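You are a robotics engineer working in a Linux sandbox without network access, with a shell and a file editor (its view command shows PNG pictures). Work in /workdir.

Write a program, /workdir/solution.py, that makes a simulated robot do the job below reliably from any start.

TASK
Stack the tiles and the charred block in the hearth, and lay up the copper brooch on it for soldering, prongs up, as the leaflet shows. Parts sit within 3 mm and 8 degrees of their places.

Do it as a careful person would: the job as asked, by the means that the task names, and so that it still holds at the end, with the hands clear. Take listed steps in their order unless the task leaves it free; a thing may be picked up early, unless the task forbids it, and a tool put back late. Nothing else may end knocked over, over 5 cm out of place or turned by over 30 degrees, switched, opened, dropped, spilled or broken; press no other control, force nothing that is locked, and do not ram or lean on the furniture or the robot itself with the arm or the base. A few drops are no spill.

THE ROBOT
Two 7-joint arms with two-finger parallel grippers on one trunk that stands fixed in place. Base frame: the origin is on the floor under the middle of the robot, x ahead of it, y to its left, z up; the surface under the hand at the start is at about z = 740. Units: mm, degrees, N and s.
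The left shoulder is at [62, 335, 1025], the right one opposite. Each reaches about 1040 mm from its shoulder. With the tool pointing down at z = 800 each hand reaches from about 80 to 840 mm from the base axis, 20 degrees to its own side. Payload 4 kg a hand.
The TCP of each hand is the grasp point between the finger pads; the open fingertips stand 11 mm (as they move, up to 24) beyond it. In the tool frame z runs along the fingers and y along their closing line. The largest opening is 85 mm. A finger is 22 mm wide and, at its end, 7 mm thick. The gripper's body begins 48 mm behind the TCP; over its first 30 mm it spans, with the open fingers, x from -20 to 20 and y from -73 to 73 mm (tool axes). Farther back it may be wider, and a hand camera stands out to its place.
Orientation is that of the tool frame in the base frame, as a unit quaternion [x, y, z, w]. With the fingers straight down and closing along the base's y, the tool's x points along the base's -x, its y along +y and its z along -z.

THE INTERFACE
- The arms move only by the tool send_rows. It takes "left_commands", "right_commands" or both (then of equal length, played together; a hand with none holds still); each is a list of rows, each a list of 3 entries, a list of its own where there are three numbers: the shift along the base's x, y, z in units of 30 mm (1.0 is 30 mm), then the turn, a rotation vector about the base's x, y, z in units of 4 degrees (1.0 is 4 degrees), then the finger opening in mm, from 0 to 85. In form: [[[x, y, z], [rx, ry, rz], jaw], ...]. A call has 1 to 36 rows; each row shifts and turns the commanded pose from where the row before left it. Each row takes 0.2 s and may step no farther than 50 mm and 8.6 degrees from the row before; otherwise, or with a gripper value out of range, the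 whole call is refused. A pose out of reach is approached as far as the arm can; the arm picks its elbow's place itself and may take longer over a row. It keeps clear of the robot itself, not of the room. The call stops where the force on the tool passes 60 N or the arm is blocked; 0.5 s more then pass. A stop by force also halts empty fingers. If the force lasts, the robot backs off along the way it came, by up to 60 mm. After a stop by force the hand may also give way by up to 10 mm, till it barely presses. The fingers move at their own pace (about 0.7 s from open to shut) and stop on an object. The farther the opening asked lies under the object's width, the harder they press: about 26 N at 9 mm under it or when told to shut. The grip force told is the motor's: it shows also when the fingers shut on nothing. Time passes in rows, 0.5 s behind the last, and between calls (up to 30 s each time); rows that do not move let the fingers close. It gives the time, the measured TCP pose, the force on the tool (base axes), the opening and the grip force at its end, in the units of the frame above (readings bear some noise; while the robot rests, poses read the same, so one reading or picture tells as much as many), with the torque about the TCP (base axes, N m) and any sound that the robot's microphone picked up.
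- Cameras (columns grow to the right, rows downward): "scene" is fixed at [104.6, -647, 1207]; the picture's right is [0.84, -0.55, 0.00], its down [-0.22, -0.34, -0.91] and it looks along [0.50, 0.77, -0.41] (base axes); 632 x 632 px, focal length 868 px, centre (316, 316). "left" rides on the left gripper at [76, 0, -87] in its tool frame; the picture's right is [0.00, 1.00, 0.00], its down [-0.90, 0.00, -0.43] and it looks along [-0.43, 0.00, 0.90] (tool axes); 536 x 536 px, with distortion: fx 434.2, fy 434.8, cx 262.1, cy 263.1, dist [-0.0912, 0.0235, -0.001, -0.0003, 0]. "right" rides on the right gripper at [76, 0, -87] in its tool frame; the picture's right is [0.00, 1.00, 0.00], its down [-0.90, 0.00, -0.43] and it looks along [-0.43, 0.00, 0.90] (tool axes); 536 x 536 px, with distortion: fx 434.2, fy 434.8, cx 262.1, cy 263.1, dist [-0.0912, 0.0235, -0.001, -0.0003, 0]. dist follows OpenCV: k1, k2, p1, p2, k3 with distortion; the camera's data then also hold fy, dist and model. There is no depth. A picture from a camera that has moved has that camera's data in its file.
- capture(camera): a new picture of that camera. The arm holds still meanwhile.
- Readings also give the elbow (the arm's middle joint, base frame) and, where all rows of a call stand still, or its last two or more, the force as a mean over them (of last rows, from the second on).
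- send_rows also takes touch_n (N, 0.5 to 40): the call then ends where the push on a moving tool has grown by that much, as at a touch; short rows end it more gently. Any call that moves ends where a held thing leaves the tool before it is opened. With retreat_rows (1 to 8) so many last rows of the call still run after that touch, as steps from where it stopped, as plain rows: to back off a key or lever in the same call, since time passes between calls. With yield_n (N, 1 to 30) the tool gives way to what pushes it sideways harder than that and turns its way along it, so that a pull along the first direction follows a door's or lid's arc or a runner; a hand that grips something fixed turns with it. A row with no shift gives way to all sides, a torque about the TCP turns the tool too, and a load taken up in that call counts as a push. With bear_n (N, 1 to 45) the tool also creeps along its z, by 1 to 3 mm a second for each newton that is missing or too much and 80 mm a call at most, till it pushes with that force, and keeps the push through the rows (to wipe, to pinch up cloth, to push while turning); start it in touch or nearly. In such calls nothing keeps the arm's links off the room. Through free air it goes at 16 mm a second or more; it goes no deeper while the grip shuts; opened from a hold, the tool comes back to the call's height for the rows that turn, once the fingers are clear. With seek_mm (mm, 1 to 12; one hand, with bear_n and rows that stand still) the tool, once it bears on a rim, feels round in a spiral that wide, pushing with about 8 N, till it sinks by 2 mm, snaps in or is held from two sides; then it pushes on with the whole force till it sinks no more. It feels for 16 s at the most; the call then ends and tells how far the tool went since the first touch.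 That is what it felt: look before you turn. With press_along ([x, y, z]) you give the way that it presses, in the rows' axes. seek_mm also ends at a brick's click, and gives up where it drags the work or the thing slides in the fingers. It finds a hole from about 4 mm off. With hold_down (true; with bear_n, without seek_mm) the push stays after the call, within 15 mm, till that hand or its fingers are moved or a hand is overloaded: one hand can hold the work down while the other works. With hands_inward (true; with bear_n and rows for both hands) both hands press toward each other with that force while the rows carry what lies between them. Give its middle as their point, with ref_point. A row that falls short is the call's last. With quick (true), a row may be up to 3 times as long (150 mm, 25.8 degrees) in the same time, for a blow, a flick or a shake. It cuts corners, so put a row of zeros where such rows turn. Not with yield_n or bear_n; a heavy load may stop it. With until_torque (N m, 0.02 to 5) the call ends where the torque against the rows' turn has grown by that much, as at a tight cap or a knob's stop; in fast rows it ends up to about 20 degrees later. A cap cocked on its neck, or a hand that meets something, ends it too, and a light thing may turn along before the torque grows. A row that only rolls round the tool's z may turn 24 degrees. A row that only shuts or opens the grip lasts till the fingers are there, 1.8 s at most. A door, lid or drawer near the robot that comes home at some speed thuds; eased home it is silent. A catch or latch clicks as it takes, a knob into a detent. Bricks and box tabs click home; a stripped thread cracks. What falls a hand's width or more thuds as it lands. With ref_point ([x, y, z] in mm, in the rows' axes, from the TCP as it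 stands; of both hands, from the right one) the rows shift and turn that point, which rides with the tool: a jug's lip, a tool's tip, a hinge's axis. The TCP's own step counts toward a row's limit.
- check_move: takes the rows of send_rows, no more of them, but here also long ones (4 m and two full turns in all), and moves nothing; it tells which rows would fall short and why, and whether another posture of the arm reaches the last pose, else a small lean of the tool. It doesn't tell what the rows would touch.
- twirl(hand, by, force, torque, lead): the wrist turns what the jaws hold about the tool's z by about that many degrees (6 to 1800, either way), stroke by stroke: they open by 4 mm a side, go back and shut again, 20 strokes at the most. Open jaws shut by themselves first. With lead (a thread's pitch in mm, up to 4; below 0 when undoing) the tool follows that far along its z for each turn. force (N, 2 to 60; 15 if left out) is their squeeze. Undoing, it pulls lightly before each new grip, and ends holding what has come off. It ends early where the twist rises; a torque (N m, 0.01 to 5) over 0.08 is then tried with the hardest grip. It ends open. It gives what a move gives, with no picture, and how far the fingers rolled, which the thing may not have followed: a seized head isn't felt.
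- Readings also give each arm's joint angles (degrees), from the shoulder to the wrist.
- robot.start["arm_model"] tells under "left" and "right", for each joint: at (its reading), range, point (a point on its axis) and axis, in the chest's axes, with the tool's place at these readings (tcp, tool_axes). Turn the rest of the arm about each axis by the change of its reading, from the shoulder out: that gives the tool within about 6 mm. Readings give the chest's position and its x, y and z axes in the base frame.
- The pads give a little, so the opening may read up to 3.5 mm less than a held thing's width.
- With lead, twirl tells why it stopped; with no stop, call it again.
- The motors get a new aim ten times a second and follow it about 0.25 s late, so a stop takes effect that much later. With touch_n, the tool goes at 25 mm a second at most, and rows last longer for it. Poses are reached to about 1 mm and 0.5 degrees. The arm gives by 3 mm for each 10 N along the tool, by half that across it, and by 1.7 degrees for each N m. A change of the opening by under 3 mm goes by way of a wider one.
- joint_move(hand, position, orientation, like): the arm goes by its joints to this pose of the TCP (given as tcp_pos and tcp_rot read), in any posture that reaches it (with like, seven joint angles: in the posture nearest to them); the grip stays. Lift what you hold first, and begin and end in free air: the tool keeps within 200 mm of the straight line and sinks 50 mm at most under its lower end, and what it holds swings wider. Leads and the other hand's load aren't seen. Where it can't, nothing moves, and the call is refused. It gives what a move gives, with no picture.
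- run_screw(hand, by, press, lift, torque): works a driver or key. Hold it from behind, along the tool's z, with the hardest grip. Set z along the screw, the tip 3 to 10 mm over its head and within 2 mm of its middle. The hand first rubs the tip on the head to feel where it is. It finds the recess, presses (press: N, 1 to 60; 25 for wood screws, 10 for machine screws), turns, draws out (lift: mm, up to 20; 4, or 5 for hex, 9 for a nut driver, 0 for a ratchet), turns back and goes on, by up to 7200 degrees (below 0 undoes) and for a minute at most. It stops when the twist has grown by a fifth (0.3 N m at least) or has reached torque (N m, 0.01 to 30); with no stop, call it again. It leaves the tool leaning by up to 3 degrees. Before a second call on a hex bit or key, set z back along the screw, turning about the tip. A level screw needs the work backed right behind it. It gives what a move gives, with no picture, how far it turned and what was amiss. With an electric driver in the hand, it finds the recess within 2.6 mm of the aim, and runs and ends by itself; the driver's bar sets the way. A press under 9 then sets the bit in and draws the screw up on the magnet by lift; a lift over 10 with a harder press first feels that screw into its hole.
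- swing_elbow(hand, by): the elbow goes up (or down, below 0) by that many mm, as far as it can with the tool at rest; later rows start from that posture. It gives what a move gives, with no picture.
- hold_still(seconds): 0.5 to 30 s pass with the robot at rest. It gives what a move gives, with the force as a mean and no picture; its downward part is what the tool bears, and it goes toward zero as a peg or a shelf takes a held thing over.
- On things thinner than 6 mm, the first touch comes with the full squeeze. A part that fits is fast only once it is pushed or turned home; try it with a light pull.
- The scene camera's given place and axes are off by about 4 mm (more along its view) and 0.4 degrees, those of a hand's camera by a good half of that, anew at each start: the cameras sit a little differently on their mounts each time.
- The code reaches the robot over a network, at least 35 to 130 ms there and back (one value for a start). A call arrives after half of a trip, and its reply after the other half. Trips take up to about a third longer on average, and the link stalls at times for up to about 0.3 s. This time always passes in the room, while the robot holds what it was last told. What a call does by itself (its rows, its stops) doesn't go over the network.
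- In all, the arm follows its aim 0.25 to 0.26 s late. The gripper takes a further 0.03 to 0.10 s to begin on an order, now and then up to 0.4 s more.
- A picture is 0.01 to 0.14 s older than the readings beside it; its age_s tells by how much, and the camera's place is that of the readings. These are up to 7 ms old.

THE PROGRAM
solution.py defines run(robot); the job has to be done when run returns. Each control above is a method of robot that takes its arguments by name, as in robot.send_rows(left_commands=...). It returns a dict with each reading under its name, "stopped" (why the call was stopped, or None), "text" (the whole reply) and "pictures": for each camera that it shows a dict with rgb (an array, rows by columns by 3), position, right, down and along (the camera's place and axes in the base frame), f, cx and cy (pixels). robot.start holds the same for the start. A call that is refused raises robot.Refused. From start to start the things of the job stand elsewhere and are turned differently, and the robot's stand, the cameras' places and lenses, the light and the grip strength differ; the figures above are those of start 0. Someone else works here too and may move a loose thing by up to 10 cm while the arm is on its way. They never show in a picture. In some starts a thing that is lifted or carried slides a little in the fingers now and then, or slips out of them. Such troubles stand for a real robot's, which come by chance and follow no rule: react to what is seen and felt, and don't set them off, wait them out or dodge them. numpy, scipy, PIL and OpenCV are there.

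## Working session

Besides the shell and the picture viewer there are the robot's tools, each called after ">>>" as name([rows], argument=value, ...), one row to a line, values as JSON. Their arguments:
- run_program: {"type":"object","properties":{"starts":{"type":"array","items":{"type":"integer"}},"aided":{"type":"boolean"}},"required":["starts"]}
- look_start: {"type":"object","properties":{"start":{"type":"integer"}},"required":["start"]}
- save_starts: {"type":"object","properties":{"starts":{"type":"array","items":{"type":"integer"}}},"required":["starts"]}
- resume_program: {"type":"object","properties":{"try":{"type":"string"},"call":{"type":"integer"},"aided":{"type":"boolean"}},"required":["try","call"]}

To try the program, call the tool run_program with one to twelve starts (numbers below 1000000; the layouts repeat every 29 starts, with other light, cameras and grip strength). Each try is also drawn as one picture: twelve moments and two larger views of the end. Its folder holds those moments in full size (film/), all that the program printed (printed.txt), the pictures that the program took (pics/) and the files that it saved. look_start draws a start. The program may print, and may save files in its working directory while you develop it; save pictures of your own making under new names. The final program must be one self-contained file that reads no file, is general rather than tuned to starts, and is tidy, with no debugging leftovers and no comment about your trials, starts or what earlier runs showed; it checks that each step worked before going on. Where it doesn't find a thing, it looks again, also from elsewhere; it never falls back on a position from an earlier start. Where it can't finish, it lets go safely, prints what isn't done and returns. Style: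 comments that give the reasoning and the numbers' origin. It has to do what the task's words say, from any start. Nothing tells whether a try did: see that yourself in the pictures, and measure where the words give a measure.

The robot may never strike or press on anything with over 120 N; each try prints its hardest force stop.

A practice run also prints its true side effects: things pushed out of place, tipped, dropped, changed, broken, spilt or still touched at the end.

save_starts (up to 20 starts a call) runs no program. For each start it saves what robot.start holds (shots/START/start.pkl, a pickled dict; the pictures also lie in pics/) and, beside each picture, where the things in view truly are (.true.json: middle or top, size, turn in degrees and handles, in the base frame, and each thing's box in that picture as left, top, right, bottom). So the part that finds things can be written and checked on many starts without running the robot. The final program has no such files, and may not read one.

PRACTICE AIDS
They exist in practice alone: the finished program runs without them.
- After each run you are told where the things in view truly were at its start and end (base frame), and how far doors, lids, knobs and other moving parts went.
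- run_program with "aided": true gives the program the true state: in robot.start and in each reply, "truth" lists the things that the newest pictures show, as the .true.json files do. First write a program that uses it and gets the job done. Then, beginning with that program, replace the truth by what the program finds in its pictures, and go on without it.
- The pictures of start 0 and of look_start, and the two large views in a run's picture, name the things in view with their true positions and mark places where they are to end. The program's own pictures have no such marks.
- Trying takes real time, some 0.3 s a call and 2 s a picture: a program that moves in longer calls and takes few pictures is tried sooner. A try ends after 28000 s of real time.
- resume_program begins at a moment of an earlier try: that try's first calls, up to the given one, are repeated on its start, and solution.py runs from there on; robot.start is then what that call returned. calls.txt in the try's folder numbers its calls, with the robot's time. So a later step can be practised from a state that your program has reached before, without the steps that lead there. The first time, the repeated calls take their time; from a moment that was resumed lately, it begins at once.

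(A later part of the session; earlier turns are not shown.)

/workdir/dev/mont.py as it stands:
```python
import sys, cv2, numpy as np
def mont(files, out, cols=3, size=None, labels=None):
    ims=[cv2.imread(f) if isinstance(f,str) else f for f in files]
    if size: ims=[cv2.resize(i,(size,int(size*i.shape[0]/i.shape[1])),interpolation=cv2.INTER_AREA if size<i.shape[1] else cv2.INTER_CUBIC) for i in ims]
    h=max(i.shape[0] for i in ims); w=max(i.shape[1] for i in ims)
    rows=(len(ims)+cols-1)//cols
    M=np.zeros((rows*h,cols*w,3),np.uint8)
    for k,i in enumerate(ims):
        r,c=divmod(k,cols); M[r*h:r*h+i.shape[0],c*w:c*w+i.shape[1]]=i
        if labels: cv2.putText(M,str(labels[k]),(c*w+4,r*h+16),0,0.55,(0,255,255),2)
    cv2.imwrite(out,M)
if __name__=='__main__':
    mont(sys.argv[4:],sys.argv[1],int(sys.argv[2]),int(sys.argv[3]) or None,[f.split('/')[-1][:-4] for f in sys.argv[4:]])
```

```bash
cd /workdir && cat src/e_job.py
```

```text
# ---------------------------------------------------------------------------- the job

class Fitting:
    """How one kind of part is held and where it goes."""

    def __init__(self, parent, seats, width, tips, gap, rim, play):
        self.parent, self.seats = parent, seats  # the seats are poses on the parent
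        self.width = width  # across the fingers, which close along the part's y
        self.tips = tips    # the fingertips' height over the part's underside
        self.gap = gap      # the room for each finger to open in, at the seat
        self.rim = rim      # how high above the seat the part catches if it misses
        self.play = play    # how far it may be off and still go in


def turned(seats, turns=(0, 180)):
    return [seat @ pose(yaw=turn) for seat in seats for turn in turns]


# In the leaflet's order. The fingertips stay above each seat's rim. On the ring the fingers
# close along the radius, where the neighbours leave room; on the plate, across the pins' line.
RING_SEATS = [shifted(seat, z=PLATE_FLOOR) for seat in turned(RING, (90,))]
FITTINGS = {
    TILE: Fitting(HEARTH, turned(pose(x, 0, HEARTH_FLOOR, 90) for x in POCKETS),
                  width=49.6, tips=7.5, gap=3.0, rim=4.0, play=1.5),
    BLOCK: Fitting(HEARTH, turned([pose(z=HEARTH_FLOOR + 15)]),
                   width=57.6, tips=8.0, gap=6.0, rim=7.5, play=1.5),
    PLATE: Fitting(BLOCK, turned([pose(z=23)]), width=21.2, tips=3.8, gap=1.7, rim=8.0, play=0.8),
    TUBE: Fitting(PLATE, turned(RING_SEATS[0::2]),
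                  width=12.5, tips=7.0, gap=2.2, rim=4.0, play=0.5),
    SMALL: Fitting(PLATE, turned(RING_SEATS[1::2]),
                   width=12.0, tips=7.0, gap=2.2, rim=4.0, play=0.5),
    LARGE: Fitting(PLATE, turned([pose(z=PLATE_FLOOR)], range(0, 360, 90)),
                   width=18.0, tips=12.0, gap=2.0, rim=8.0, play=0.5),
}
STEPS = [TILE] * 2 + [BLOCK, PLATE] + [TUBE] * 4 + [SMALL] * 4 + [LARGE]
ON_TABLE = (3, 3, 0.15, 0.1, 0.1, 5)  # the spread of a pose that only slides and turns
FOUND = 0.3                           # edges agree by under 0.2 by chance


def grasp(shape, pitch=0.0, skew=0.0):
    """The tool's pose in the part's frame, leaning by `pitch` about the closing line."""
    fitting = FITTINGS[shape]
    # A leaning pad's corner (11 mm from its middle) must stay off the table and the plate.
    floor = PLATE_FLOOR if shape is PLATE else 0.0
    height = max(fitting.tips, floor + 1.8 + 11 * abs(np.sin(np.radians(pitch))))
    return pose(z=height, yaw=skew, pitch=pitch) @ DOWN @ pose(z=-fingertip(fitting.width))


def opening(shape, skew=0.0):
    """The opening with which the fingers go down beside a part on the table."""
    fitting, angle = FITTINGS[shape], np.radians(abs(skew))
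    room = fitting.gap if shape is PLATE else 4.5
    return fitting.width / np.cos(angle) + 22 * np.tan(angle) + 2 * room


class Job:
    def __init__(self, robot):
        self.arms = [Arm(robot, "left"), Arm(robot, "right")]
        self.busy = None   # the arm that is out over the table
        self.loose = []    # the parts on the table
        self.stack = []    # the hearth and the parts that are in place
        self.ground = np.zeros(GRID.shape[:2], np.float32)  # the heights of all else
        self.table = TABLE

    def placed(self, shape):
        return [thing for thing in self.stack if thing.shape is shape]

    def others(self, *but):
        """The known things that may stand in a camera's way."""
        return [thing for thing in self.stack + self.loose
                if thing.measured and thing not in but]

    def heights(self, margin, *but):
        things = [thing for thing in self.stack + self.loose if thing not in but]
        return grown(relief(self.ground, things), margin)

    # ------------------------------------------------------------------ moving about

    def travel(self, arm, goal):
        """Takes the hand to the goal, over all that stands on the way."""
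        if self.busy not in (None, arm):
            self.park(self.busy)
        self.busy = arm
        points = hand_points(round(max(arm.width, arm.jaw)))
        if arm.held:
            points = np.vstack([points, apply(arm.grip, arm.held.shape.rims[:, :3])])
        # Any loose thing may have been moved, so the way leads over the tallest (31 mm) anywhere.
        heights = np.maximum(self.heights(16, arm.held), 28)
        path = [arm.tool] + arm.between(arm.tool, goal, 25)
        lifts = np.array([max(0, 9 - clearance(apply(T, points), heights)) for T in path])
        steps = np.arange(len(path))
        lifts = (lifts - 18 * abs(steps[:, None] - steps)).max(1)  # ramps, not steps
        stopped = arm.move(*(shifted(T, z=lift) for T, lift in zip(path, lifts)),
                           step=32 if arm.held else 45)
        if not stopped and lifts[-1] > 0.5:
            stopped = arm.move(goal, step=5, touch_n=3)
        if stopped:
            raise Trouble(f"the {arm.name} hand was stopped on its way: {stopped}")
        if norm(offset(arm.tool, goal)) > 10:
            raise Trouble(f"the {arm.name} arm fell short of its goal")

    def park(self, arm):
        self.travel(arm, pose(370, 350 * arm.side, TABLE + 220, 50 * arm.side) @ DOWN)
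        self.busy = None

    def viewpoints(self, arm, point, distance):
        """Tool poses whose camera looks at the point from 20 to 45 degrees off the vertical."""
        heights, found = self.heights(16), []
        for pitch, yaw in itertools.product((0, -10, -20, 45, 55), range(0, 360, 15)):
            turn = pose(yaw=yaw, pitch=pitch) @ DOWN
            camera = turn @ arm.mount
            T = shifted(turn, *point - distance * camera[:3, 2] - camera[:3, 3])
            if arm.reaches(T) and clearance(apply(T, hand_points(OPEN)), heights) > 20:
                found.append(T)
        return found

    def effort(self, arm, T):
        """A rough cost of going there, in mm of travel."""
        return (apart(arm.tool, T) + abs(arm.twist(T) - arm.twist(arm.tool))
                + 3 * tilt(T @ DOWN) + 300 * (self.busy not in (None, arm)))

    def look_at(self, point, distance):
        choices = [(arm, T) for arm in self.arms for T in self.viewpoints(arm, point, distance)]
        if not choices:
            raise Trouble(f"no camera can be brought over {point.round()}")
        arm, T = min(choices, key=lambda choice: self.effort(*choice))
        arm.jaw = OPEN
        self.travel(arm, T)
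        return arm.look()

    # ------------------------------------------------------------------ finding things

    def survey(self):
        """Charts the table anew from 320 mm above it, which is over the leaflet's top."""
        views = []
        for arm in sorted(self.arms, key=lambda arm: arm is not self.busy):
            arm.jaw = OPEN
            for x, y, yaw in ((430, 110, 0), (600, 110, 5), (600, 330, 30), (430, 330, 30)):
                self.travel(arm, pose(x, y * arm.side, TABLE + 320, yaw * arm.side) @ DOWN)
                views.append(arm.look())
        self.busy = None  # both hands now stand high and apart
        wanted = [shape for shape in [HEARTH] + STEPS if shape not in SETTINGS][len(self.stack):]
        found, self.ground = chart(views, wanted, self.stack)
        self.stack += [thing for thing in found if thing.shape is HEARTH]
        self.loose = [thing for thing in found if thing.shape is not HEARTH]
        for thing in self.loose:
            thing.T[2, 3] = self.table

    def calibrate(self):
        """Finds how each camera really sits, from pictures of the hearth from many sides."""
        hearth, sightings = self.stack[0], []
        for arm in self.arms[::-1]:
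            taken = []
            for distance in (290, 200, 270, 190):
                choices = self.viewpoints(arm, hearth.T[:3, 3], distance)
                if not choices:
                    continue
                taken.append(max(choices, key=lambda T: min(
                    (norm(T[:3, :3] - U[:3, :3]) for U in taken), default=-self.effort(arm, T))))
                self.travel(arm, taken[-1])
                view = arm.look()
                turns = np.arange(-4, 4.1, 0.8) if not sightings else (-0.8, 0, 0.8)
                found = view.scan(HEARTH, [hearth.T @ pose(yaw=turn) for turn in turns], 8)
                score, T, weight = view.fit(HEARTH, found[0][1], (4, 4, 4, 1, 1, 2))
                note('calib', view, HEARTH, T, score)
                if score > FOUND:
                    hearth.T = pose(*T[:2, 3], TABLE, heading(T))
                    sightings.append((self.arms.index(arm), view.T, T, np.linalg.cholesky(weight).T))
        if len(sightings) < 3:
            raise Trouble("the hearth could not be measured")

        def misfit(x):
            # The task gives the mounts' errors: about 2.5 mm and 0.25 degrees.
            return np.concatenate(
                [root @ offset(inv(camera) @ T, inv(nudged(camera, x[6 * k:6 * k + 6]))
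                               @ pose(*x[12:])) for k, camera, T, root in sightings]
                + [x[:12] / np.tile(np.repeat((2.5, 0.3), 3), 2), [x[14] - TABLE]])

        result = least_squares(misfit, np.r_[np.zeros(12), hearth.T[:3, 3], heading(hearth.T)],
                               loss="soft_l1", f_scale=2.0)
        x = result.x
        note('calibrated', x, result.fun)
        self.arms[0].askew, self.arms[1].askew = x[:6], x[6:12]
        hearth.T, hearth.measured, self.table = pose(*x[12:]), True, x[14]

    def identify(self, view, thing):
        """Tells a charted thing's kind and exact pose from a close picture, if it can."""
        others, found = self.others(thing), []
        for shape in [thing.shape] if thing.shape else SETTINGS:
            turns = {TUBE: [0], SMALL: range(0, 90, 9), LARGE: range(0, 90, 6),
                     PLATE: range(0, 90, 2)}.get(shape, np.arange(-6, 6.1, 0.75))
            best = view.scan(shape, [thing.T @ pose(yaw=turn) for turn in turns], 7, others)[:2]
            if shape is PLATE and best:  # only its two holes tell one quarter turn from the next
                T = view.fit(shape, best[0][1], ON_TABLE, others)[1]
                best = [(0, T), (0, T @ pose(yaw=90))]
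            found += [view.fit(shape, T, ON_TABLE, others)[:2] + (shape,) for _, T in best]
        score, T, shape = max(found, key=lambda f: f[0], default=(0, None, None))
        note('identify', view, shape, T, score, [(f[2].name[:5], round(f[0], 2)) for f in found])
        if score > FOUND:
            thing.shape, thing.T, thing.measured = shape, T, True
        return score > FOUND

    def inspect(self, thing):
        """Takes a close look at a charted thing, and at the settings that show beside it."""
        distance = 160 if thing.shape in (None, PLATE) else 230
        view = self.look_at(thing.T[:3, 3] + (0, 0, 7), distance)
        if not self.identify(view, thing):
            self.loose.remove(thing)
        for other in self.loose:
            around = other.T[:3, 3] + 25 * np.r_[np.eye(3), -np.eye(3)[:2]]
            if (other.shape is None and norm(other.T[:3, 3] - view.T[:3, 3]) < 220
                    and view.shows(around, self.others()).all()):
                self.identify(view, other)

    def find(self, shape):
        """A measured part of this kind, the one nearest to the hearth."""
        while True:
            fitting = [t for t in self.loose
                       if t.shape is shape or (t.shape is None and shape in SETTINGS)]
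            if not fitting:
                raise Trouble(f"no {shape.name} was found")
            thing = min(fitting, key=lambda t: (not t.measured, apart(t.T, self.stack[0].T)))
            if thing.measured:
                return thing
            self.inspect(thing)

    def remeasure(self, view, thing, reach, spread=ON_TABLE, turns=(0,)):
        """Fits a known thing anew; tells whether it is still about there."""
        others = self.others(thing)
        found = view.scan(thing.shape, [thing.T @ pose(yaw=turn) for turn in turns], reach, others)
        score, T = 0, thing.T
        if found:
            score, T, _ = view.fit(thing.shape, found[0][1], spread, others, prior=thing.T)
        note('remeasure', view, thing.shape, T, score, offset(thing.T, T))
        if score > FOUND:
            thing.T = T
        return score > FOUND

    # ------------------------------------------------------------------ planning

    def grasps(self, part, pitches, skews=(0,)):
        """The ways to pick the part: (cost, arm, turn of the part's frame, pitch, skew)."""
        shape, found = part.shape, []
        near, wide = self.heights(3, part), self.heights(10, part)
        for turn, pitch, skew in itertools.product(range(0, 360, shape.period or 15), pitches, skews):
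            T = part.T @ pose(yaw=turn) @ grasp(shape, pitch, skew)
            arms = [arm for arm in self.arms if arm.reaches(T) and arm.reaches(shifted(T, z=35))]
            if not arms:
                continue
            points = apply(T, hand_points(round(opening(shape, skew))))
            if skew:  # the fingers turn the part into line as they close
                swung = part.T @ pose(z=1, yaw=skew)
                points = np.vstack([points, apply(swung, shape.rims[:, :3])])
            if clearance(points, near) > 0:
                cost = 12 * abs(pitch) + 20 * abs(skew) + 300 * (clearance(points, wide) < 0)
                found += [(cost + 0.3 * self.effort(arm, T), arm, turn, pitch, skew) for arm in arms]
        return sorted(found, key=lambda way: way[0])

    def seats(self, arm, shape, grip):
        """The free seats that the arm reaches with this grip, as poses on their parent."""
        fitting, ground = FITTINGS[shape], grown(self.ground, 8)
        parent, found = self.placed(fitting.parent)[0], []
        for seat in fitting.seats:
            T = parent.T @ seat @ inv(grip)
            if (all(apart(parent.T @ seat, thing.T) > 10 for thing in self.placed(shape))
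                    and arm.reaches(T) and arm.reaches(shifted(T, z=40))
                    and clearance(apply(T, hand_points(round(fitting.width))), ground) > 5):
                found.append(seat)
        return sorted(found, key=lambda seat: self.effort(arm, parent.T @ seat @ inv(grip)))

    def spot(self, arm):
        """A free place for the held part, from which an upright hand can take it to its seat."""
        part, hearth = arm.held, self.stack[0].T
        builders = [a for a in self.arms if self.seats(a, part.shape, inv(grasp(part.shape)))]
        near = self.heights(10, part)
        room = CELL * cv2.distanceTransform((near == 0).astype(np.uint8), cv2.DIST_L2, 5)
        free = (room > norm(part.shape.half) + 15) & (GRID[..., 0] > 390)
        places = sorted(GRID[::8, ::8][free[::8, ::8]], key=lambda xy: (
            norm(xy - part.T[:2, 3]) + 1.2 * norm(xy - hearth[:2, 3])))
        for xy in places:
            if not any(norm(a.stretch(pose(*xy, TABLE + 50) @ DOWN)) < REACH - 25
                       for a in builders or self.arms):
                continue
            for turn in sorted(range(-180, 180, 20), key=abs):
                place = pose(*xy, self.table, heading(part.T) + turn)
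                T = place @ inv(arm.grip)
                if arm.reaches(T) and arm.reaches(shifted(T, z=40)) and clearance(
                        apply(T, hand_points(round(opening(part.shape)))), near) > 0:
                    return place
        raise Trouble(f"there is no room to set the {part.shape.name} down")

    # ------------------------------------------------------------------ handling

    def pick(self, part, arm, turn, pitch, skew):
        shape, fitting = part.shape, FITTINGS[part.shape]
        part.T = part.T @ pose(yaw=turn)  # it looks the same so, and now lies as the grasp wants
        hold = grasp(shape, pitch, skew)
        note('PICK', shape.name, arm.name, part.T[:2, 3], turn, pitch, skew)
        arm.jaw = opening(shape, skew)
        self.travel(arm, shifted(part.T @ hold, z=shape.height + 6))
        if not self.remeasure(arm.look(), part, 5, turns=(-2, -1, 0, 1, 2)):
            raise Trouble(f"the {shape.name} is no longer where it was")
        goal = part.T @ hold
        if arm.move(shifted(goal, z=shape.height), goal, step=2, touch_n=2):
            raise Trouble(f"the fingers touched something on their way down to the {shape.name}")
        note('at depth', offset(goal, arm.tool))
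        arm.set_jaw(fitting.width - 9)
        note('closed', arm.width, arm.reading[arm.name + '_grip_force'], arm.reading[arm.name + '_contact_force'])
        # The pads give, so that the opening reads up to 3.5 mm less than the part's width.
        if not -4.5 < arm.width - fitting.width < 1.5:
            raise Trouble(f"the fingers shut to {arm.width:.1f} mm on the {shape.name}")
        view = arm.look()
        T = arm.tool @ inv(grasp(shape, pitch))
        part.T = pose(*T[:2, 3], self.table, heading(T))
        if not self.remeasure(view, part, 4 + abs(skew) / 3, (2, 2, 0.2, 0.3, 0.3, 2), (-1, 0, 1)):
            raise Trouble(f"the {shape.name} does not show between the fingers")
        arm.held, arm.grip = part, inv(arm.tool) @ part.T

    def check_grip(self, arm, view):
        """Measures the held part anew, since it may have slid or turned between the pads."""
        part = arm.held
        expected = part.T = arm.tool @ arm.grip
        others = self.others(part)
        found = view.scan(part.shape, [expected @ pose(pitch=p) for p in (0, -4, 4, -8, 8)], 4, others,
                          axes=expected[:3, 1:3].T)
        if not found:
            raise Trouble(f"the {part.shape.name} does not show between the fingers")
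        score, T, _ = view.fit(part.shape, found[0][1], (0.3, 0.3, 0.5, 0.5, 3, 1), others, prior=expected)
        note('grip', view, part.shape, T, score, offset(expected, T), arm.width)
        if score < FOUND:
            raise Trouble(f"the {part.shape.name} does not show between the fingers")
        part.T, arm.grip = T, inv(arm.tool) @ T

    def lower(self, arm, place, beyond=1.5):
        """Lowers the held part onto the place till it touches; gives how high above it that is."""
        above = (arm.tool @ arm.grip)[2, 3] - place[2, 3]
        goal = place @ inv(arm.grip)
        # Rows of 0.6 mm keep the push to a few N in the 0.25 s that a stop takes.
        stopped = arm.move(shifted(goal, z=above - 1.2), shifted(goal, z=-beyond),
                           step=0.6, touch_n=1.5)
        note('lowered', offset(place, arm.tool @ arm.grip), arm.reading[arm.name + '_contact_force'], stopped and stopped[:40])
        if arm.width < FITTINGS[arm.held.shape].width - 5:
            raise Trouble(f"the {arm.held.shape.name} slipped from the fingers")
        return (arm.tool @ arm.grip)[2, 3] - place[2, 3]

    def let_go(self, arm, gap):
        part = arm.held
        part.T = arm.tool @ arm.grip
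        arm.set_jaw(FITTINGS[part.shape].width + 2 * gap)
        arm.held = None
        arm.move(shifted(arm.tool, z=4), shifted(arm.tool, z=part.shape.height + 12), step=8)

    def set_down(self, arm):
        part = arm.held
        place = self.spot(arm)
        note('SET DOWN', place[:2, 3])
        self.travel(arm, shifted(place, z=37) @ inv(arm.grip))
        self.check_grip(arm, arm.look())
        if arm.move(shifted(place, z=6) @ inv(arm.grip), step=4, touch_n=2):
            raise Trouble(f"the {part.shape.name} touched something above the table")
        self.lower(arm, place, beyond=3)
        self.let_go(arm, (opening(part.shape) - FITTINGS[part.shape].width) / 2)
        part.T = pose(*part.T[:2, 3], self.table, heading(part.T))

    def seat(self, arm, seat):
        """Brings the held part into the seat and leaves it there."""
        part, fitting = arm.held, FITTINGS[arm.held.shape]
        parent = self.placed(fitting.parent)[0]
        note('SEAT', part.shape.name, arm.name)
        self.travel(arm, shifted(parent.T @ seat, z=fitting.rim + 24) @ inv(arm.grip))
        for attempt in range(4):
            for look in range(5):
                view = arm.look()
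                self.check_grip(arm, view)
                if not self.remeasure(view, parent, 2, (1.5, 1.5, 0.3, 0.15, 0.15, 1)):
                    raise Trouble(f"the {parent.shape.name} does not show")
                place = parent.T @ seat
                miss = offset(place, part.T)
                note('miss', miss)
                if miss[2] < fitting.rim + 6 and norm(miss[:2]) < 0.6 * fitting.play:
                    break
                # The arm ignores steps under 0.7 mm, so each correction comes with one in height.
                height = fitting.rim + (2.5 if miss[2] > fitting.rim + 3.3 else 4)
                if arm.move(shifted(place, z=height) @ inv(arm.grip), step=3, touch_n=2):
                    note('touched on the way')
            if self.lower(arm, place) < fitting.rim / 2 - 0.4:
                break
            arm.move(shifted(arm.tool, z=3.5), step=2)
        else:
            raise Trouble(f"the {part.shape.name} did not go into its seat")
        self.let_go(arm, fitting.gap)
        self.loose.remove(part)
        self.stack.append(part)
        part.T = place
        self.remeasure(arm.look(), part, 2, (1, 1, 0.3, 0.3, 0.3, 2))

    def fit_in(self, shape):
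        """One step of the leaflet."""
        for _ in range(4):
            part = self.find(shape)
            upright = inv(grasp(shape))
            direct = [way for way in self.grasps(part, (0,)) if self.seats(way[1], shape, upright)]
            # What no upright hand can take to its seat is first brought nearer by a leaning one.
            ways = direct or self.grasps(part, range(-50, 56, 5),
                                         (0, -15, 15, -28, 28) if shape in (TILE, BLOCK) else (0,))
            if not ways:
                raise Trouble(f"neither hand can get at the {shape.name}")
            arm = ways[0][1]
            self.pick(part, *ways[0][1:])
            seats = self.seats(arm, shape, arm.grip) if direct else []
            if seats:
                return self.seat(arm, seats[0])
            self.set_down(arm)
        raise Trouble(f"the {shape.name} cannot be brought to its seat")

    def recover(self):
        """Leaves nothing in the fingers and lifts the hand clear."""
        arm = self.busy
        if arm is None:
            return
        if arm.held and arm.width > FITTINGS[arm.held.shape].width - 5:
            self.set_down(arm)
        arm.held = None
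        arm.set_jaw(max(arm.jaw, arm.width + 6))
        arm.move(shifted(arm.tool, z=50), step=15)

    def work(self):
        self.survey()
        self.calibrate()
        troubles = 0
        while len(self.stack) <= len(STEPS) and troubles < 4:
            try:
                self.fit_in(STEPS[len(self.stack) - 1])
            except Trouble as trouble:
                print(f"Looking again, since {trouble}.")
                troubles += 1
                self.recover()
                self.survey()
        if self.busy:
            self.park(self.busy)


def run(robot):
    Job(robot).work()
```

```bash
cd /workdir && cat dev/lib.py dev/note.py dev/suffix.py dev/build.sh; ls; ls runs dev view | head -120
```

```text
import sys, os, glob, json, pickle, time
sys.path.insert(0,'/workdir/dev')
from mont import mont
for _f in sorted(glob.glob('/workdir/src/[a-z]_*.py')): exec(compile(open(_f).read(),_f,'exec'))
np.set_printoptions(suppress=True,precision=2,linewidth=220)
def shot(i): return pickle.load(open(f'/workdir/shots/{i}/start.pkl','rb'))
def truth(i):
    out={}
    for c in('scene','left','right'):
        for t in json.load(open(f'/workdir/shots/{i}/pics/000_{c}.true.json'))['things']: out[(t['name'],tuple(t['centre']))]=t
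    return list(out.values())
def overlay(v,items,size=400,others=(),pad=14,col=(255,255,0)):
    uv=np.vstack([v.edges(s,T,others)[1] for s,T in items])
    im=v.rgb.astype(np.uint8)[:,:,::-1]
    if len(uv)==0: return cv2.resize(im,(size,size))
    c=(uv.min(0)+uv.max(0))/2; h=min((uv.max(0)-uv.min(0)).max()/2+pad,290); k=size/2/h
    M=np.array([[k,0,size/2-k*c[0]],[0,k,size/2-k*c[1]]]); im=cv2.warpAffine(im,M,(size,size),flags=cv2.INTER_CUBIC)
    for p in (uv-c)*k+size/2: cv2.circle(im,(int(p[0]*16),int(p[1]*16)),12,col,-1,cv2.LINE_AA,4)
    return im
def loadlog(run):
    f=glob.glob(f'/workdir/runs/{run}/log.pkl')[0]
    start,calls=pickle.load(open(f,'rb')); return start,calls
def unpack(d):
    d=dict(d)
    if d.get('pictures'): d['pictures']={c:dict(p,rgb=cv2.imdecode(p['rgb'],1)) for c,p in d['pictures'].items()}
    return d
class End(BaseException): pass
class Replay:
    class Refused(Exception): pass
    def __init__(s,run): s.start,s.calls=loadlog(run); s.n=0
    def __getattr__(s,name):
        def call(**kw):
            if s.n>=len(s.calls) or s.calls[s.n][0]!=name: raise End(f'call {s.n}: {name} vs {s.calls[s.n][0] if s.n<len(s.calls) else None}')
            s.n+=1; return unpack(s.calls[s.n-1][2])
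        return call
def allviews(run):
    r=Replay(run); arms={h:Arm(r,h) for h in('left','right')}; out=[]
    while r.n<len(r.calls):
        name,kw,d=r.calls[r.n]
        if name=='capture': v=arms[kw['camera']].look(); v.arm=kw['camera']; v.call=r.n; out.append(v)
        else:
            r.n+=1
            if 'left_tcp_pos' in d:
                for a in arms.values(): a.reading=d
    return out
def mosaic(views):
    pts=np.dstack([GRID,np.full(GRID.shape[:2],TABLE+3)]); best=np.full(GRID.shape[:2],1e9); im=np.zeros(GRID.shape[:2]+(3,),np.uint8)
    for v in views:
        d=np.where(grown(v.shows(pts.reshape(-1,3)).reshape(best.shape),-4),norm(pts-v.T[:3,3],axis=2),2e9); k=d<best
        im[k]=sample(cv2.GaussianBlur(v.rgb,(0,0),.7),v.project(pts))[k][:,::-1]; best=np.minimum(best,d)
    return im
def drawchart(views,found,heights):
    im=mosaic(views); h=heights>0
    im[h]=im[h]*.6+.4*cv2.applyColorMap(np.clip(heights+30,0,255).astype(np.uint8),cv2.COLORMAP_TURBO)[h]
    for t in found:
        m=footprint(t.shape or TUBE,t.T,GRID,0 if t.shape else 8); im[m&~grown(m,-2)]=(0,255,0) if t.shape else (255,0,255)
    return im[::-1,::-1].copy()
exec(open('/workdir/dev/note.py').read())
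def replay(runname,quiet=False):
    global LOG,KEEP,QUIET
    LOG=Replay(runname); KEEP=True; QUIET=quiet; NOTES.clear(); job=Job(LOG)
    try: job.work()
    except End as e: print('END',e)
    return job


NOTES = []
def note(tag, *args):
    log = globals().get('LOG'); n = (len(log.calls) if hasattr(log, 'robot') else log.n) if log else 0
    out = []
    if args and isinstance(args[0], View):
        view, shape, T, score = args[:4]
        if globals().get('KEEP') and shape: NOTES.append((n, tag, view, shape, T, score))
        if shape: out = [shape.name[:5], np.r_[T[:3, 3], heading(T)].round(2), 's=%.2f' % score]
        args = args[4:]
    if not globals().get('QUIET'): print('%3d' % n, tag, *out, *[a.round(2) if isinstance(a, np.ndarray) else a for a in args], file=globals().get('NOTEFILE'))


# ======================= development only: log every call =======================
import pickle as _pickle, time as _time, traceback as _tb
np.set_printoptions(suppress=True, precision=2, linewidth=200)
_run = run
class _Log:
    def __init__(s, robot):
        s.robot, s.start, s.Refused, s.calls = robot, robot.start, robot.Refused, []
    def __getattr__(s, name):
        def call(**kw):
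            r = getattr(s.robot, name)(**kw)
            d = dict(r)
            if d.get('pictures'):
                d['pictures'] = {c: dict(p, rgb=cv2.imencode('.png', p['rgb'])[1]) for c, p in d['pictures'].items()}
            s.calls.append((name, kw, d))
            return r
        return call
def run(robot):
    global LOG, NOTEFILE
    NOTEFILE = open('notes.txt', 'w', buffering=1)
    LOG = _Log(robot); t = _time.process_time()
    try:
        _run(LOG)
    except Exception:
        print(_tb.format_exc())
    print('calls', len(LOG.calls), 'pictures', sum(c[0] == 'capture' for c in LOG.calls), 'cpu', round(_time.process_time() - t))
    _pickle.dump((robot.start, LOG.calls), open('log.pkl', 'wb'))
#!/bin/bash
# build.sh [extra files...] : dev build;  build.sh final : clean build
cd /workdir
if [ "$1" == final ]; then cat src/[a-z]_*.py > solution.py; else cat src/[a-z]_*.py "$@" dev/suffix.py > solution.py; fi
python -m py_compile solution.py && wc -l solution.py
__pycache__
dev
pics
runs
shots
solution.py
src
start0
view
dev:
all.pkl
base.py
build.sh
col.py
edge.py
f1.py
f2.py
f3.py
geo.py
hearth.pkl
lay.py
lib.py
mont.py
note.py
plate.pkl
suffix.py
x_survey.py

runs:
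003_start0
004_start0
005_start0
006_start0
007_start1
007_start13
007_start18
007_start19
008_start0

view:
a.png
b.png
c.png
```

```bash
cd /workdir && ls runs/008_start0 && cat runs/008_start0/printed.txt | head -40 && cut -c1-190 runs/008_start0/notes.txt | head -150
```

```text
calls.txt
film
film.png
log.pkl
notes.txt
pics
printed.txt
solution.py
Looking again, since the left hand was stopped on its way: stopped in row 9 (left hand): the held thing left the tool; the commanded pose is now the measured one.
Looking again, since the fingers shut to 16.8 mm on the tube setting.
Looking again, since the tube setting did not go into its seat.
Looking again, since the left hand was stopped on its way: stopped in row 14 (left hand): the held thing left the tool; the commanded pose is now the measured one.
calls 426 pictures 165 cpu 36
 19 calib heart [661.48  67.25 739.88  89.9 ] s=0.58
 21 calib heart [660.67  72.39 739.42  90.06] s=0.65
 23 calib heart [662.91  71.97 740.33  89.75] s=0.71
 25 calib heart [658.19  69.68 739.49  90.04] s=0.62
 28 calib heart [659.81  69.15 740.42  89.81] s=0.61
 30 calib heart [660.61  71.62 740.77  89.72] s=0.69
 32 calib heart [661.3   70.48 741.02  89.9 ] s=0.70
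 34 calib heart [659.15  70.06 740.77  89.98] s=0.70
 34 calibrated [  2.32  -0.98   0.28  -0.31  -0.29  -0.1    1.43  -0.98  -0.88  -0.08   0.27   0.13 660.56  70.12 740.5   89.84] [ 1.04 -0.63  0.35  1.42  0.75 -1.13  5.07 12.09 -0.36  0.19 
 -0.45  1.5   5.16 -9.86 -6.95  5.08 -0.15  4.56 -7.95  1.8   0.34  0.24  1.97  3.93 -0.13  0.93 -0.39  0.11 -1.05 -0.96 -0.33  0.57 -0.39 -0.35 -0.27  0.91  0.45  0.5 ]
 36 identify tile [466.04 149.92 740.01 162.93] s=0.86 [('tile', 0.86), ('tile', 0.86)]
 36 PICK tile left [466.04 149.92] 0 0 0
 38 remeasure tile [466.14 149.24 739.93 162.92] s=0.91 [-0.3   0.62 -0.08 -0.01  0.06 -0.01]
 39 at depth [ 0.04 -0.51 -0.35 -0.25  0.02 -0.09]
 40 closed 49.9 23.9 [0.8, 0.5, 1.2]
 41 remeasure tile [465.61 148.79 740.22 162.81] s=0.91 [ 0.03  1.09 -0.28 -0.11  0.36 -0.23]
 41 SEAT tile left
 44 grip tile [ 661.91  102.94  772.49 -179.97] s=0.83 [ 0.01 -0.03 -0.07 -0.06 -0.07 -0.02] 49.9
 44 remeasure heart [660.29  70.   740.13  89.91] s=0.71 [-0.12  0.27 -0.37 -0.    0.02  0.07]
 44 miss [-1.57  0.06 28.37 -0.09  0.19  0.12]
 46 grip tile [660.16 102.6  751.41 179.51] s=0.83 [-0.04 -0.03  0.1  -0.    0.1   0.  ] 49.9
 46 remeasure heart [660.2   69.93 740.26  89.99] s=0.71 [-0.07  0.09  0.13  0.02  0.13  0.09]
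 46 miss [ 0.05  0.35  7.24 -0.24  0.21 -0.49]
 47 lowered [-0.1  -0.44  1.04  0.22  0.09  0.09] [0.0, -0.4, -1.4] stopped in row 15 (left hand): the force
 50 remeasure tile [660.4  103.66 744.05 179.85] s=0.78 [-0.2  -0.73 -0.12 -0.07  0.12 -0.14]
 52 identify tile [531.56 265.46 739.96 103.65] s=0.85 [('tile', 0.85), ('tile', 0.85)]
 52 PICK tile left [531.56 265.46] 180 0 0
 54 remeasure tile [531.77 265.69 740.04 -76.68] s=0.87 [-0.18  0.26  0.08 -0.02  0.04 -0.32]
 55 at depth [ 0.12 -0.05 -0.92  0.09 -0.09 -0.09]
 56 closed 50.0 23.7 [-1.2, 0.6, 0.9]
 57 remeasure tile [532.83 265.86 740.34 -76.71] s=0.84 [-0.05  1.1  -0.16 -0.07  0.37 -0.24]
 57 SEAT tile left
 79 identify tile [573.96 195.87 740.43  71.46] s=0.81 [('tile', 0.81), ('tile', 0.81)]
 79 PICK tile left [573.96 195.87] 0 0 0
 81 remeasure tile [573.12 195.59 740.23  71.38] s=0.82 [-0.53  0.71 -0.2  -0.01  0.05 -0.09]
 82 at depth [ 0.95  0.67 -1.05  0.07  0.3   0.1 ]
 83 closed 49.8 23.5 [0.1, 0.4, 0.0]
 84 remeasure tile [571.38 197.17 740.19  70.81] s=0.83 [ 1.34  1.1  -0.31 -0.2   0.3  -0.51]
 84 SEAT tile left
 87 grip tile [660.21  38.36 773.21  -0.29] s=0.79 [ 0.07 -0.05 -0.16 -0.05 -0.09  0.  ] 49.8
 87 remeasure heart [660.68  70.83 740.32  89.83] s=0.68 [ 0.9  -0.48  0.07 -0.07 -0.02 -0.16]
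 87 miss [-0.35  0.46 28.82  0.18 -0.09 -0.13]
 89 grip tile [661.42  36.35 749.92  -0.39] s=0.77 [ 0.04 -0.08 -0.1  -0.15 -0.13 -0.07] 49.8
 89 remeasure heart [660.25  70.81 740.21  89.71] s=0.68 [-0.02  0.43 -0.11  0.02  0.03 -0.12]
 89 miss [ 1.36 -1.48  5.62 -0.57 -0.34 -0.1 ]
 91 grip tile [660.42  38.75 753.05  -0.43] s=0.77 [-0.02  0.01  0.05 -0.11  0.   -0.01] 49.8
 91 remeasure heart [660.72  71.03 740.31  89.77] s=0.68 [ 0.22 -0.47  0.11  0.02  0.01  0.06]
 91 miss [-0.17  0.68  8.64  0.03 -0.26 -0.2 ]
 92 lowered [-0.32 -0.26  0.33  0.25  0.2   0.26] [-0.5, 0.0, -0.6] stopped in row 16 (left hand): the force
 95 remeasure tile [659.42  37.45 744.37   0.18] s=0.76 [-1.16 -0.6  -0.05  0.03 -0.14  0.41]
 97 identify block [671.88 407.71 740.69  89.98] s=0.85 [('block', 0.85), ('block', 0.85)]
 97 PICK block left [671.88 407.71] 0 0 0
 99 remeasure block [671.4  407.46 740.81  89.92] s=0.80 [-0.25  0.48  0.12 -0.02 -0.03 -0.07]
100 at depth [-1.24  1.05  1.07  0.23  0.22  0.12]
101 closed 58.3 23.8 [-0.1, -0.4, 1.3]
102 remeasure block [669.51 407.64 740.97  89.68] s=0.84 [-0.89  1.2   0.47 -0.13  0.04 -0.16]
102 SEAT block left
104 grip block [660.97  71.04 789.79  89.73] s=0.79 [-0.02 -0.02  0.04 -0.12 -0.03  0.  ] 58.3
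104 remeasure heart [659.78  71.14 740.06  89.88] s=0.60 [ 0.11  0.95 -0.25  0.05 -0.01  0.11]
104 miss [-0.24 -1.16 30.73  0.11  0.1  -0.15]
106 grip block [659.72  71.71 769.24  90.22] s=0.72 [-0.04 -0.03  0.03 -0.14 -0.   -0.  ] 58.3
106 remeasure heart [660.14  70.82 740.06  89.82] s=0.63 [-0.32 -0.36 -0.01 -0.01 -0.05 -0.05]
106 miss [ 0.84  0.44 10.18 -0.04  0.13  0.4 ]
108 grip block [660.35  69.75 771.8   89.72] s=0.76 [-0.11 -0.01 -0.   -0.08 -0.    0.01] 58.3
108 remeasure heart [660.19  70.84 740.08  89.8 ] s=0.63 [ 0.02 -0.05  0.03  0.02 -0.05 -0.02]
108 miss [-1.12 -0.13 12.71 -0.23  0.21 -0.07]
110 grip block [659.83  71.05 768.49  89.68] s=0.72 [ 0.15 -0.03 -0.   -0.08  0.01 -0.01] 58.3
110 remeasure heart [660.06  70.75 739.96  89.81] s=0.59 [-0.09  0.13 -0.13  0.05 -0.04  0.02]
110 miss [ 0.28  0.29  9.53  0.1   0.04 -0.14]
111 lowered [-0.07 -0.97  4.23  0.02 -0.04  0.02] [-0.1, -1.7, -1.9] stopped in row 13 (left hand): the force
113 grip block [660.88  71.1  766.82  89.81] s=0.70 [-0.02 -0.01 -0.01 -0.04 -0.01  0.  ] 58.3
113 remeasure heart [660.06  70.91 739.91  89.75] s=0.61 [ 0.16 -0.   -0.05  0.05 -0.04 -0.06]
113 miss [ 0.2  -0.74  7.91 -0.19 -0.12  0.05]
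114 lowered [ 0.2  -0.65  6.91 -0.19 -0.12  0.05] [-0.5, -0.4, -0.4] stopped in row 4 (left hand): the force 
116 grip block [660.12  71.08 769.67  89.8 ] s=0.73 [ 0.   -0.    0.   -0.03  0.01 -0.01] 58.3
116 remeasure heart [659.99  70.69 739.89  89.83] s=0.60 [-0.22  0.07 -0.02  0.04  0.    0.07]
116 miss [ 0.4  -0.03 10.78 -0.23 -0.15 -0.02]
117 lowered [ 0.08  0.45  1.69  0.01  0.09 -0.02] [0.2, -0.2, -0.1] stopped in row 20 (left hand): the force
120 remeasure block [659.92  70.98 759.59  89.8 ] s=0.78 [ 0.29  0.13  0.7  -0.27 -0.21 -0.03]
122 identify back  [501.45 -55.09 740.17  42.09] s=0.80 [('back ', 0.8), ('back ', 0.79)]
122 PICK back plate left [501.45 -55.09] 0 0 0
125 remeasure back  [501.53 -54.32 740.23  42.09] s=0.78 [ 0.57  0.51  0.06 -0.04 -0.02  0.01]
126 at depth [ 0.63  0.91 -0.2  -0.01  0.05 -0.15]
127 closed 21.2 22.1 [0.0, -0.6, 0.1]
128 remeasure back  [500.55 -52.77 740.47  41.86] s=0.80 [ 0.81  1.09 -0.03 -0.25 -0.15 -0.27]
128 SEAT back plate left
130 grip back  [660.46  69.93 812.48  89.69] s=0.78 [ 0.01 -0.    0.01 -0.07 -0.01 -0.01] 21.2
130 remeasure block [660.04  71.21 759.5   89.85] s=0.73 [ 0.24 -0.12 -0.09  0.02  0.05  0.05]
130 miss [-1.12 -0.48 29.99  0.15 -0.14 -0.16]
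132 grip back  [660.67  72.27 794.45  90.15] s=0.79 [-0.02  0.01  0.02 -0.01  0.03  0.01] 21.2
132 remeasure block [660.1   71.07 759.89  89.73] s=0.81 [-0.14 -0.07  0.39 -0.01 -0.04 -0.12]
132 miss [ 1.34 -0.61 11.55 -0.23  0.2   0.42]
134 grip back  [659.6   70.68 793.09  89.63] s=0.79 [-0.01 -0.    0.01  0.   -0.02 -0.  ] 21.2
134 remeasure block [659.93  70.48 760.14  89.82] s=0.79 [-0.59  0.18  0.26 -0.01 -0.09  0.09]
134 miss [ 0.38  0.28  9.95  0.14  0.02 -0.19]
135 lowered [ 0.39 -0.07  0.25  0.22  0.1  -0.19] [-0.7, 0.2, 0.5] stopped in row 20 (left hand): the force
138 remeasure back  [660.16  70.32 783.17  89.63] s=0.79 [-0.03 -0.27  0.03 -0.17  0.2  -0.19]
140 identify tube  [539.04  46.19 740.5   -0.  ] s=0.84 [('tube ', 0.84), ('small', 0.33), ('small', 0.27), ('large', 0.17), ('large', 0.19)]
140 identify tube  [499.51  69.06 740.48   0.  ] s=0.83 [('tube ', 0.83), ('small', 0.25), ('small', 0.24), ('large', 0.12), ('large', 0.14)]
140 PICK tube setting left [539.04  46.19] 90 0 0
142 remeasure tube  [538.64  46.12 740.51  90.  ] s=0.81 [-0.06  0.4   0.01 -0.   -0.   -0.  ]
143 at depth [ 0.54 -0.5   0.08 -0.04  0.18  0.03]
144 closed 12.9 24.4 [1.2, 0.9, 0.9]
145 remeasure tube  [538.11  46.35 740.52  89.98] s=0.65 [ 0.68  1.09  0.02 -0.11 -0.   -0.  ]
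145 SEAT tube setting left
147 grip tube  [631.66  59.41 811.77 112.15] s=0.59 [ 0.02 -0.1  -0.1   0.01  0.44  0.  ] 12.9
147 remeasure back  [660.3   70.12 783.45  89.62] s=0.78 [-0.2  -0.14  0.27 -0.04 -0.04 -0.02]
147 miss [ 0.87 -0.6  26.49  0.    0.26  0.04]
149 grip tube  [631.51  58.21 792.44 112.05] s=0.59 [ 0.03  0.03  0.04  0.03  0.01 -0.  ] 12.9
149 remeasure back  [660.23  70.12 783.57  89.6 ] s=0.79 [-0.    0.07  0.13  0.   -0.   -0.01]
149 miss [-0.22  0.04  7.04  0.04  0.25 -0.05]
150 lowered [-0.76 -0.59 -0.06 -0.09 -0.39  0.52] [0.6, 0.0, -0.1] stopped in row 16 (left hand): the force
153 remeasure tube  [631.85  57.55 785.38 112.1 ] s=0.77 [-0.96  0.01 -0.02  0.07 -0.   -0.  ]
153 PICK tube setting left [499.51  69.06] 105 0 0
156 remeasure tube  [499.28  69.14 740.5  105.  ] s=0.82 [ 0.13  0.2   0.01 -0.   -0.01 -0.  ]
157 at depth [ 0.07  0.19 -1.14  0.15  0.41  0.03]
158 closed 12.9 20.3 [0.3, -0.3, -0.1]
159 remeasure tube  [497.94  68.72 740.53 104.96] s=0.67 [ 0.48  1.23  0.03 -0.09 -0.05 -0.  ]
159 SEAT tube setting left
161 grip tube  [689.19  83.03 812.49 111.81] s=0.58 [-0.07 -0.13  0.15 -0.09 -0.12 -0.  ] 12.9
161 remeasure back  [660.22  70.14 783.19  90.98] s=0.80 [ 0.02  0.01 -0.39 -0.04  0.05  1.38]
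161 miss [ 0.26 -0.88 27.11  0.07 -0.43 -1.67]
163 grip tube  [688.84  82.85 792.82 113.37] s=0.60 [-0.07 -0.07  0.05 -0.09  0.21 -0.  ] 12.9
163 remeasure back  [660.09  70.28 783.25  91.  ] s=0.79 [ 0.15  0.13  0.06  0.05 -0.01  0.02]
163 miss [ 0.06 -0.43  7.41 -0.43  0.19 -0.13]
165 grip tube  [688.76  81.69 792.54 113.88] s=0.60 [-0.07  0.01  0.05 -0.08  0.17 -0.  ] 12.9
165 remeasure back  [660.33  70.02 783.08  91.01] s=0.79 [-0.27 -0.24 -0.17  0.01 -0.01  0.02]
165 miss [-0.64  0.23  7.3   0.05  0.24  0.36]
167 grip tube  [689.1   82.66 791.   113.37] s=0.58 [-0.05 -0.01 -0.01 -0.07  0.04 -0.  ] 12.9
167 remeasure back  [660.32  70.1  783.33  91.  ] s=0.80 [ 0.08  0.01  0.25  0.03 -0.01 -0.01]
167 miss [ 0.04 -0.44  5.52  0.03  0.25 -0.13]
169 grip tube  [688.32  81.68 794.83 113.36] s=0.62 [ 0.   -0.04 -0.02 -0.02  0.25  0.  ] 12.9
169 remeasure back  [660.22  69.99 783.26  91.03] s=0.79 [-0.11  0.1  -0.07 -0.   -0.    0.02]
169 miss [-0.5   0.52  9.44 -0.05  0.53 -0.17]
171 lowered [-0.19  0.03  0.03 -0.12 -0.2  -0.17] [0.1, 0.0, -0.2] stopped in row 14 (left hand): the force
174 remeasure tube  [688.98  81.89 785.35 113.53] s=0.75 [-0.56 -0.12 -0.05 -0.    0.04  0.  ]
176 identify small [ 591.25 -146.9   740.47   12.84] s=0.60 [('tube ', 0.47), ('small', 0.6), ('small', 0.6), ('large', 0.21), ('large', 0.25)]
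176 identify tube  [ 510.43 -155.47  740.5    -0.  ] s=0.55 [('tube ', 0.55), ('small', 0.54), ('small', 0.39), ('large', 0.18), ('large', 0.16)]
176 identify tube  [ 628.21 -201.83  740.51   -0.  ] s=0.88 [('tube ', 0.88), ('small', 0.29), ('small', 0.28), ('large', 0.15), ('large', 0.15)]
176 identify tube  [ 576.08 -187.62  740.48    0.  ] s=0.91 [('tube ', 0.91), ('small', 0.34), ('small', 0.33), ('large', 0.18), ('large', 0.16)]
176 PICK tube setting left [ 510.43 -155.47] 90 0 0
178 remeasure tube  [ 506.34 -155.31  740.5    90.  ] s=0.32 [ 0.16  4.09 -0.    0.    0.    0.  ]
179 at depth [ 0.48  0.32 -0.41  0.23 -0.16 -0.15]
180 closed 16.8 25.3 [-1.2, -0.6, 0.1]
201 identify small [ 591.96 -147.18  740.47   12.27] s=0.46 [('tube ', 0.4), ('small', 0.46), ('small', 0.46), ('large', 0.17), ('large', 0.15)]
201 identify tube  [ 666.84 -159.24  740.49    0.  ] s=0.57 [('tube ', 0.57), ('small', 0.55), ('small', 0.55), ('large', 0.12), ('large', 0.15)]
201 identify tube  [ 576.83 -187.95  740.48    0.  ] s=0.85 [('tube ', 0.85), ('small', 0.28), ('small', 0.25), ('large', 0.18), ('large', 0.2)]
201 PICK tube setting right [ 666.84 -159.24] 345 0 0
203 remeasure tube  [ 666.15 -158.57  740.49  -15.  ] s=0.56 [-0.83  0.47 -0.   -0.    0.    0.  ]
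204 at depth [-0.42 -0.6  -0.5  -0.16 -0.56 -0.35]
```

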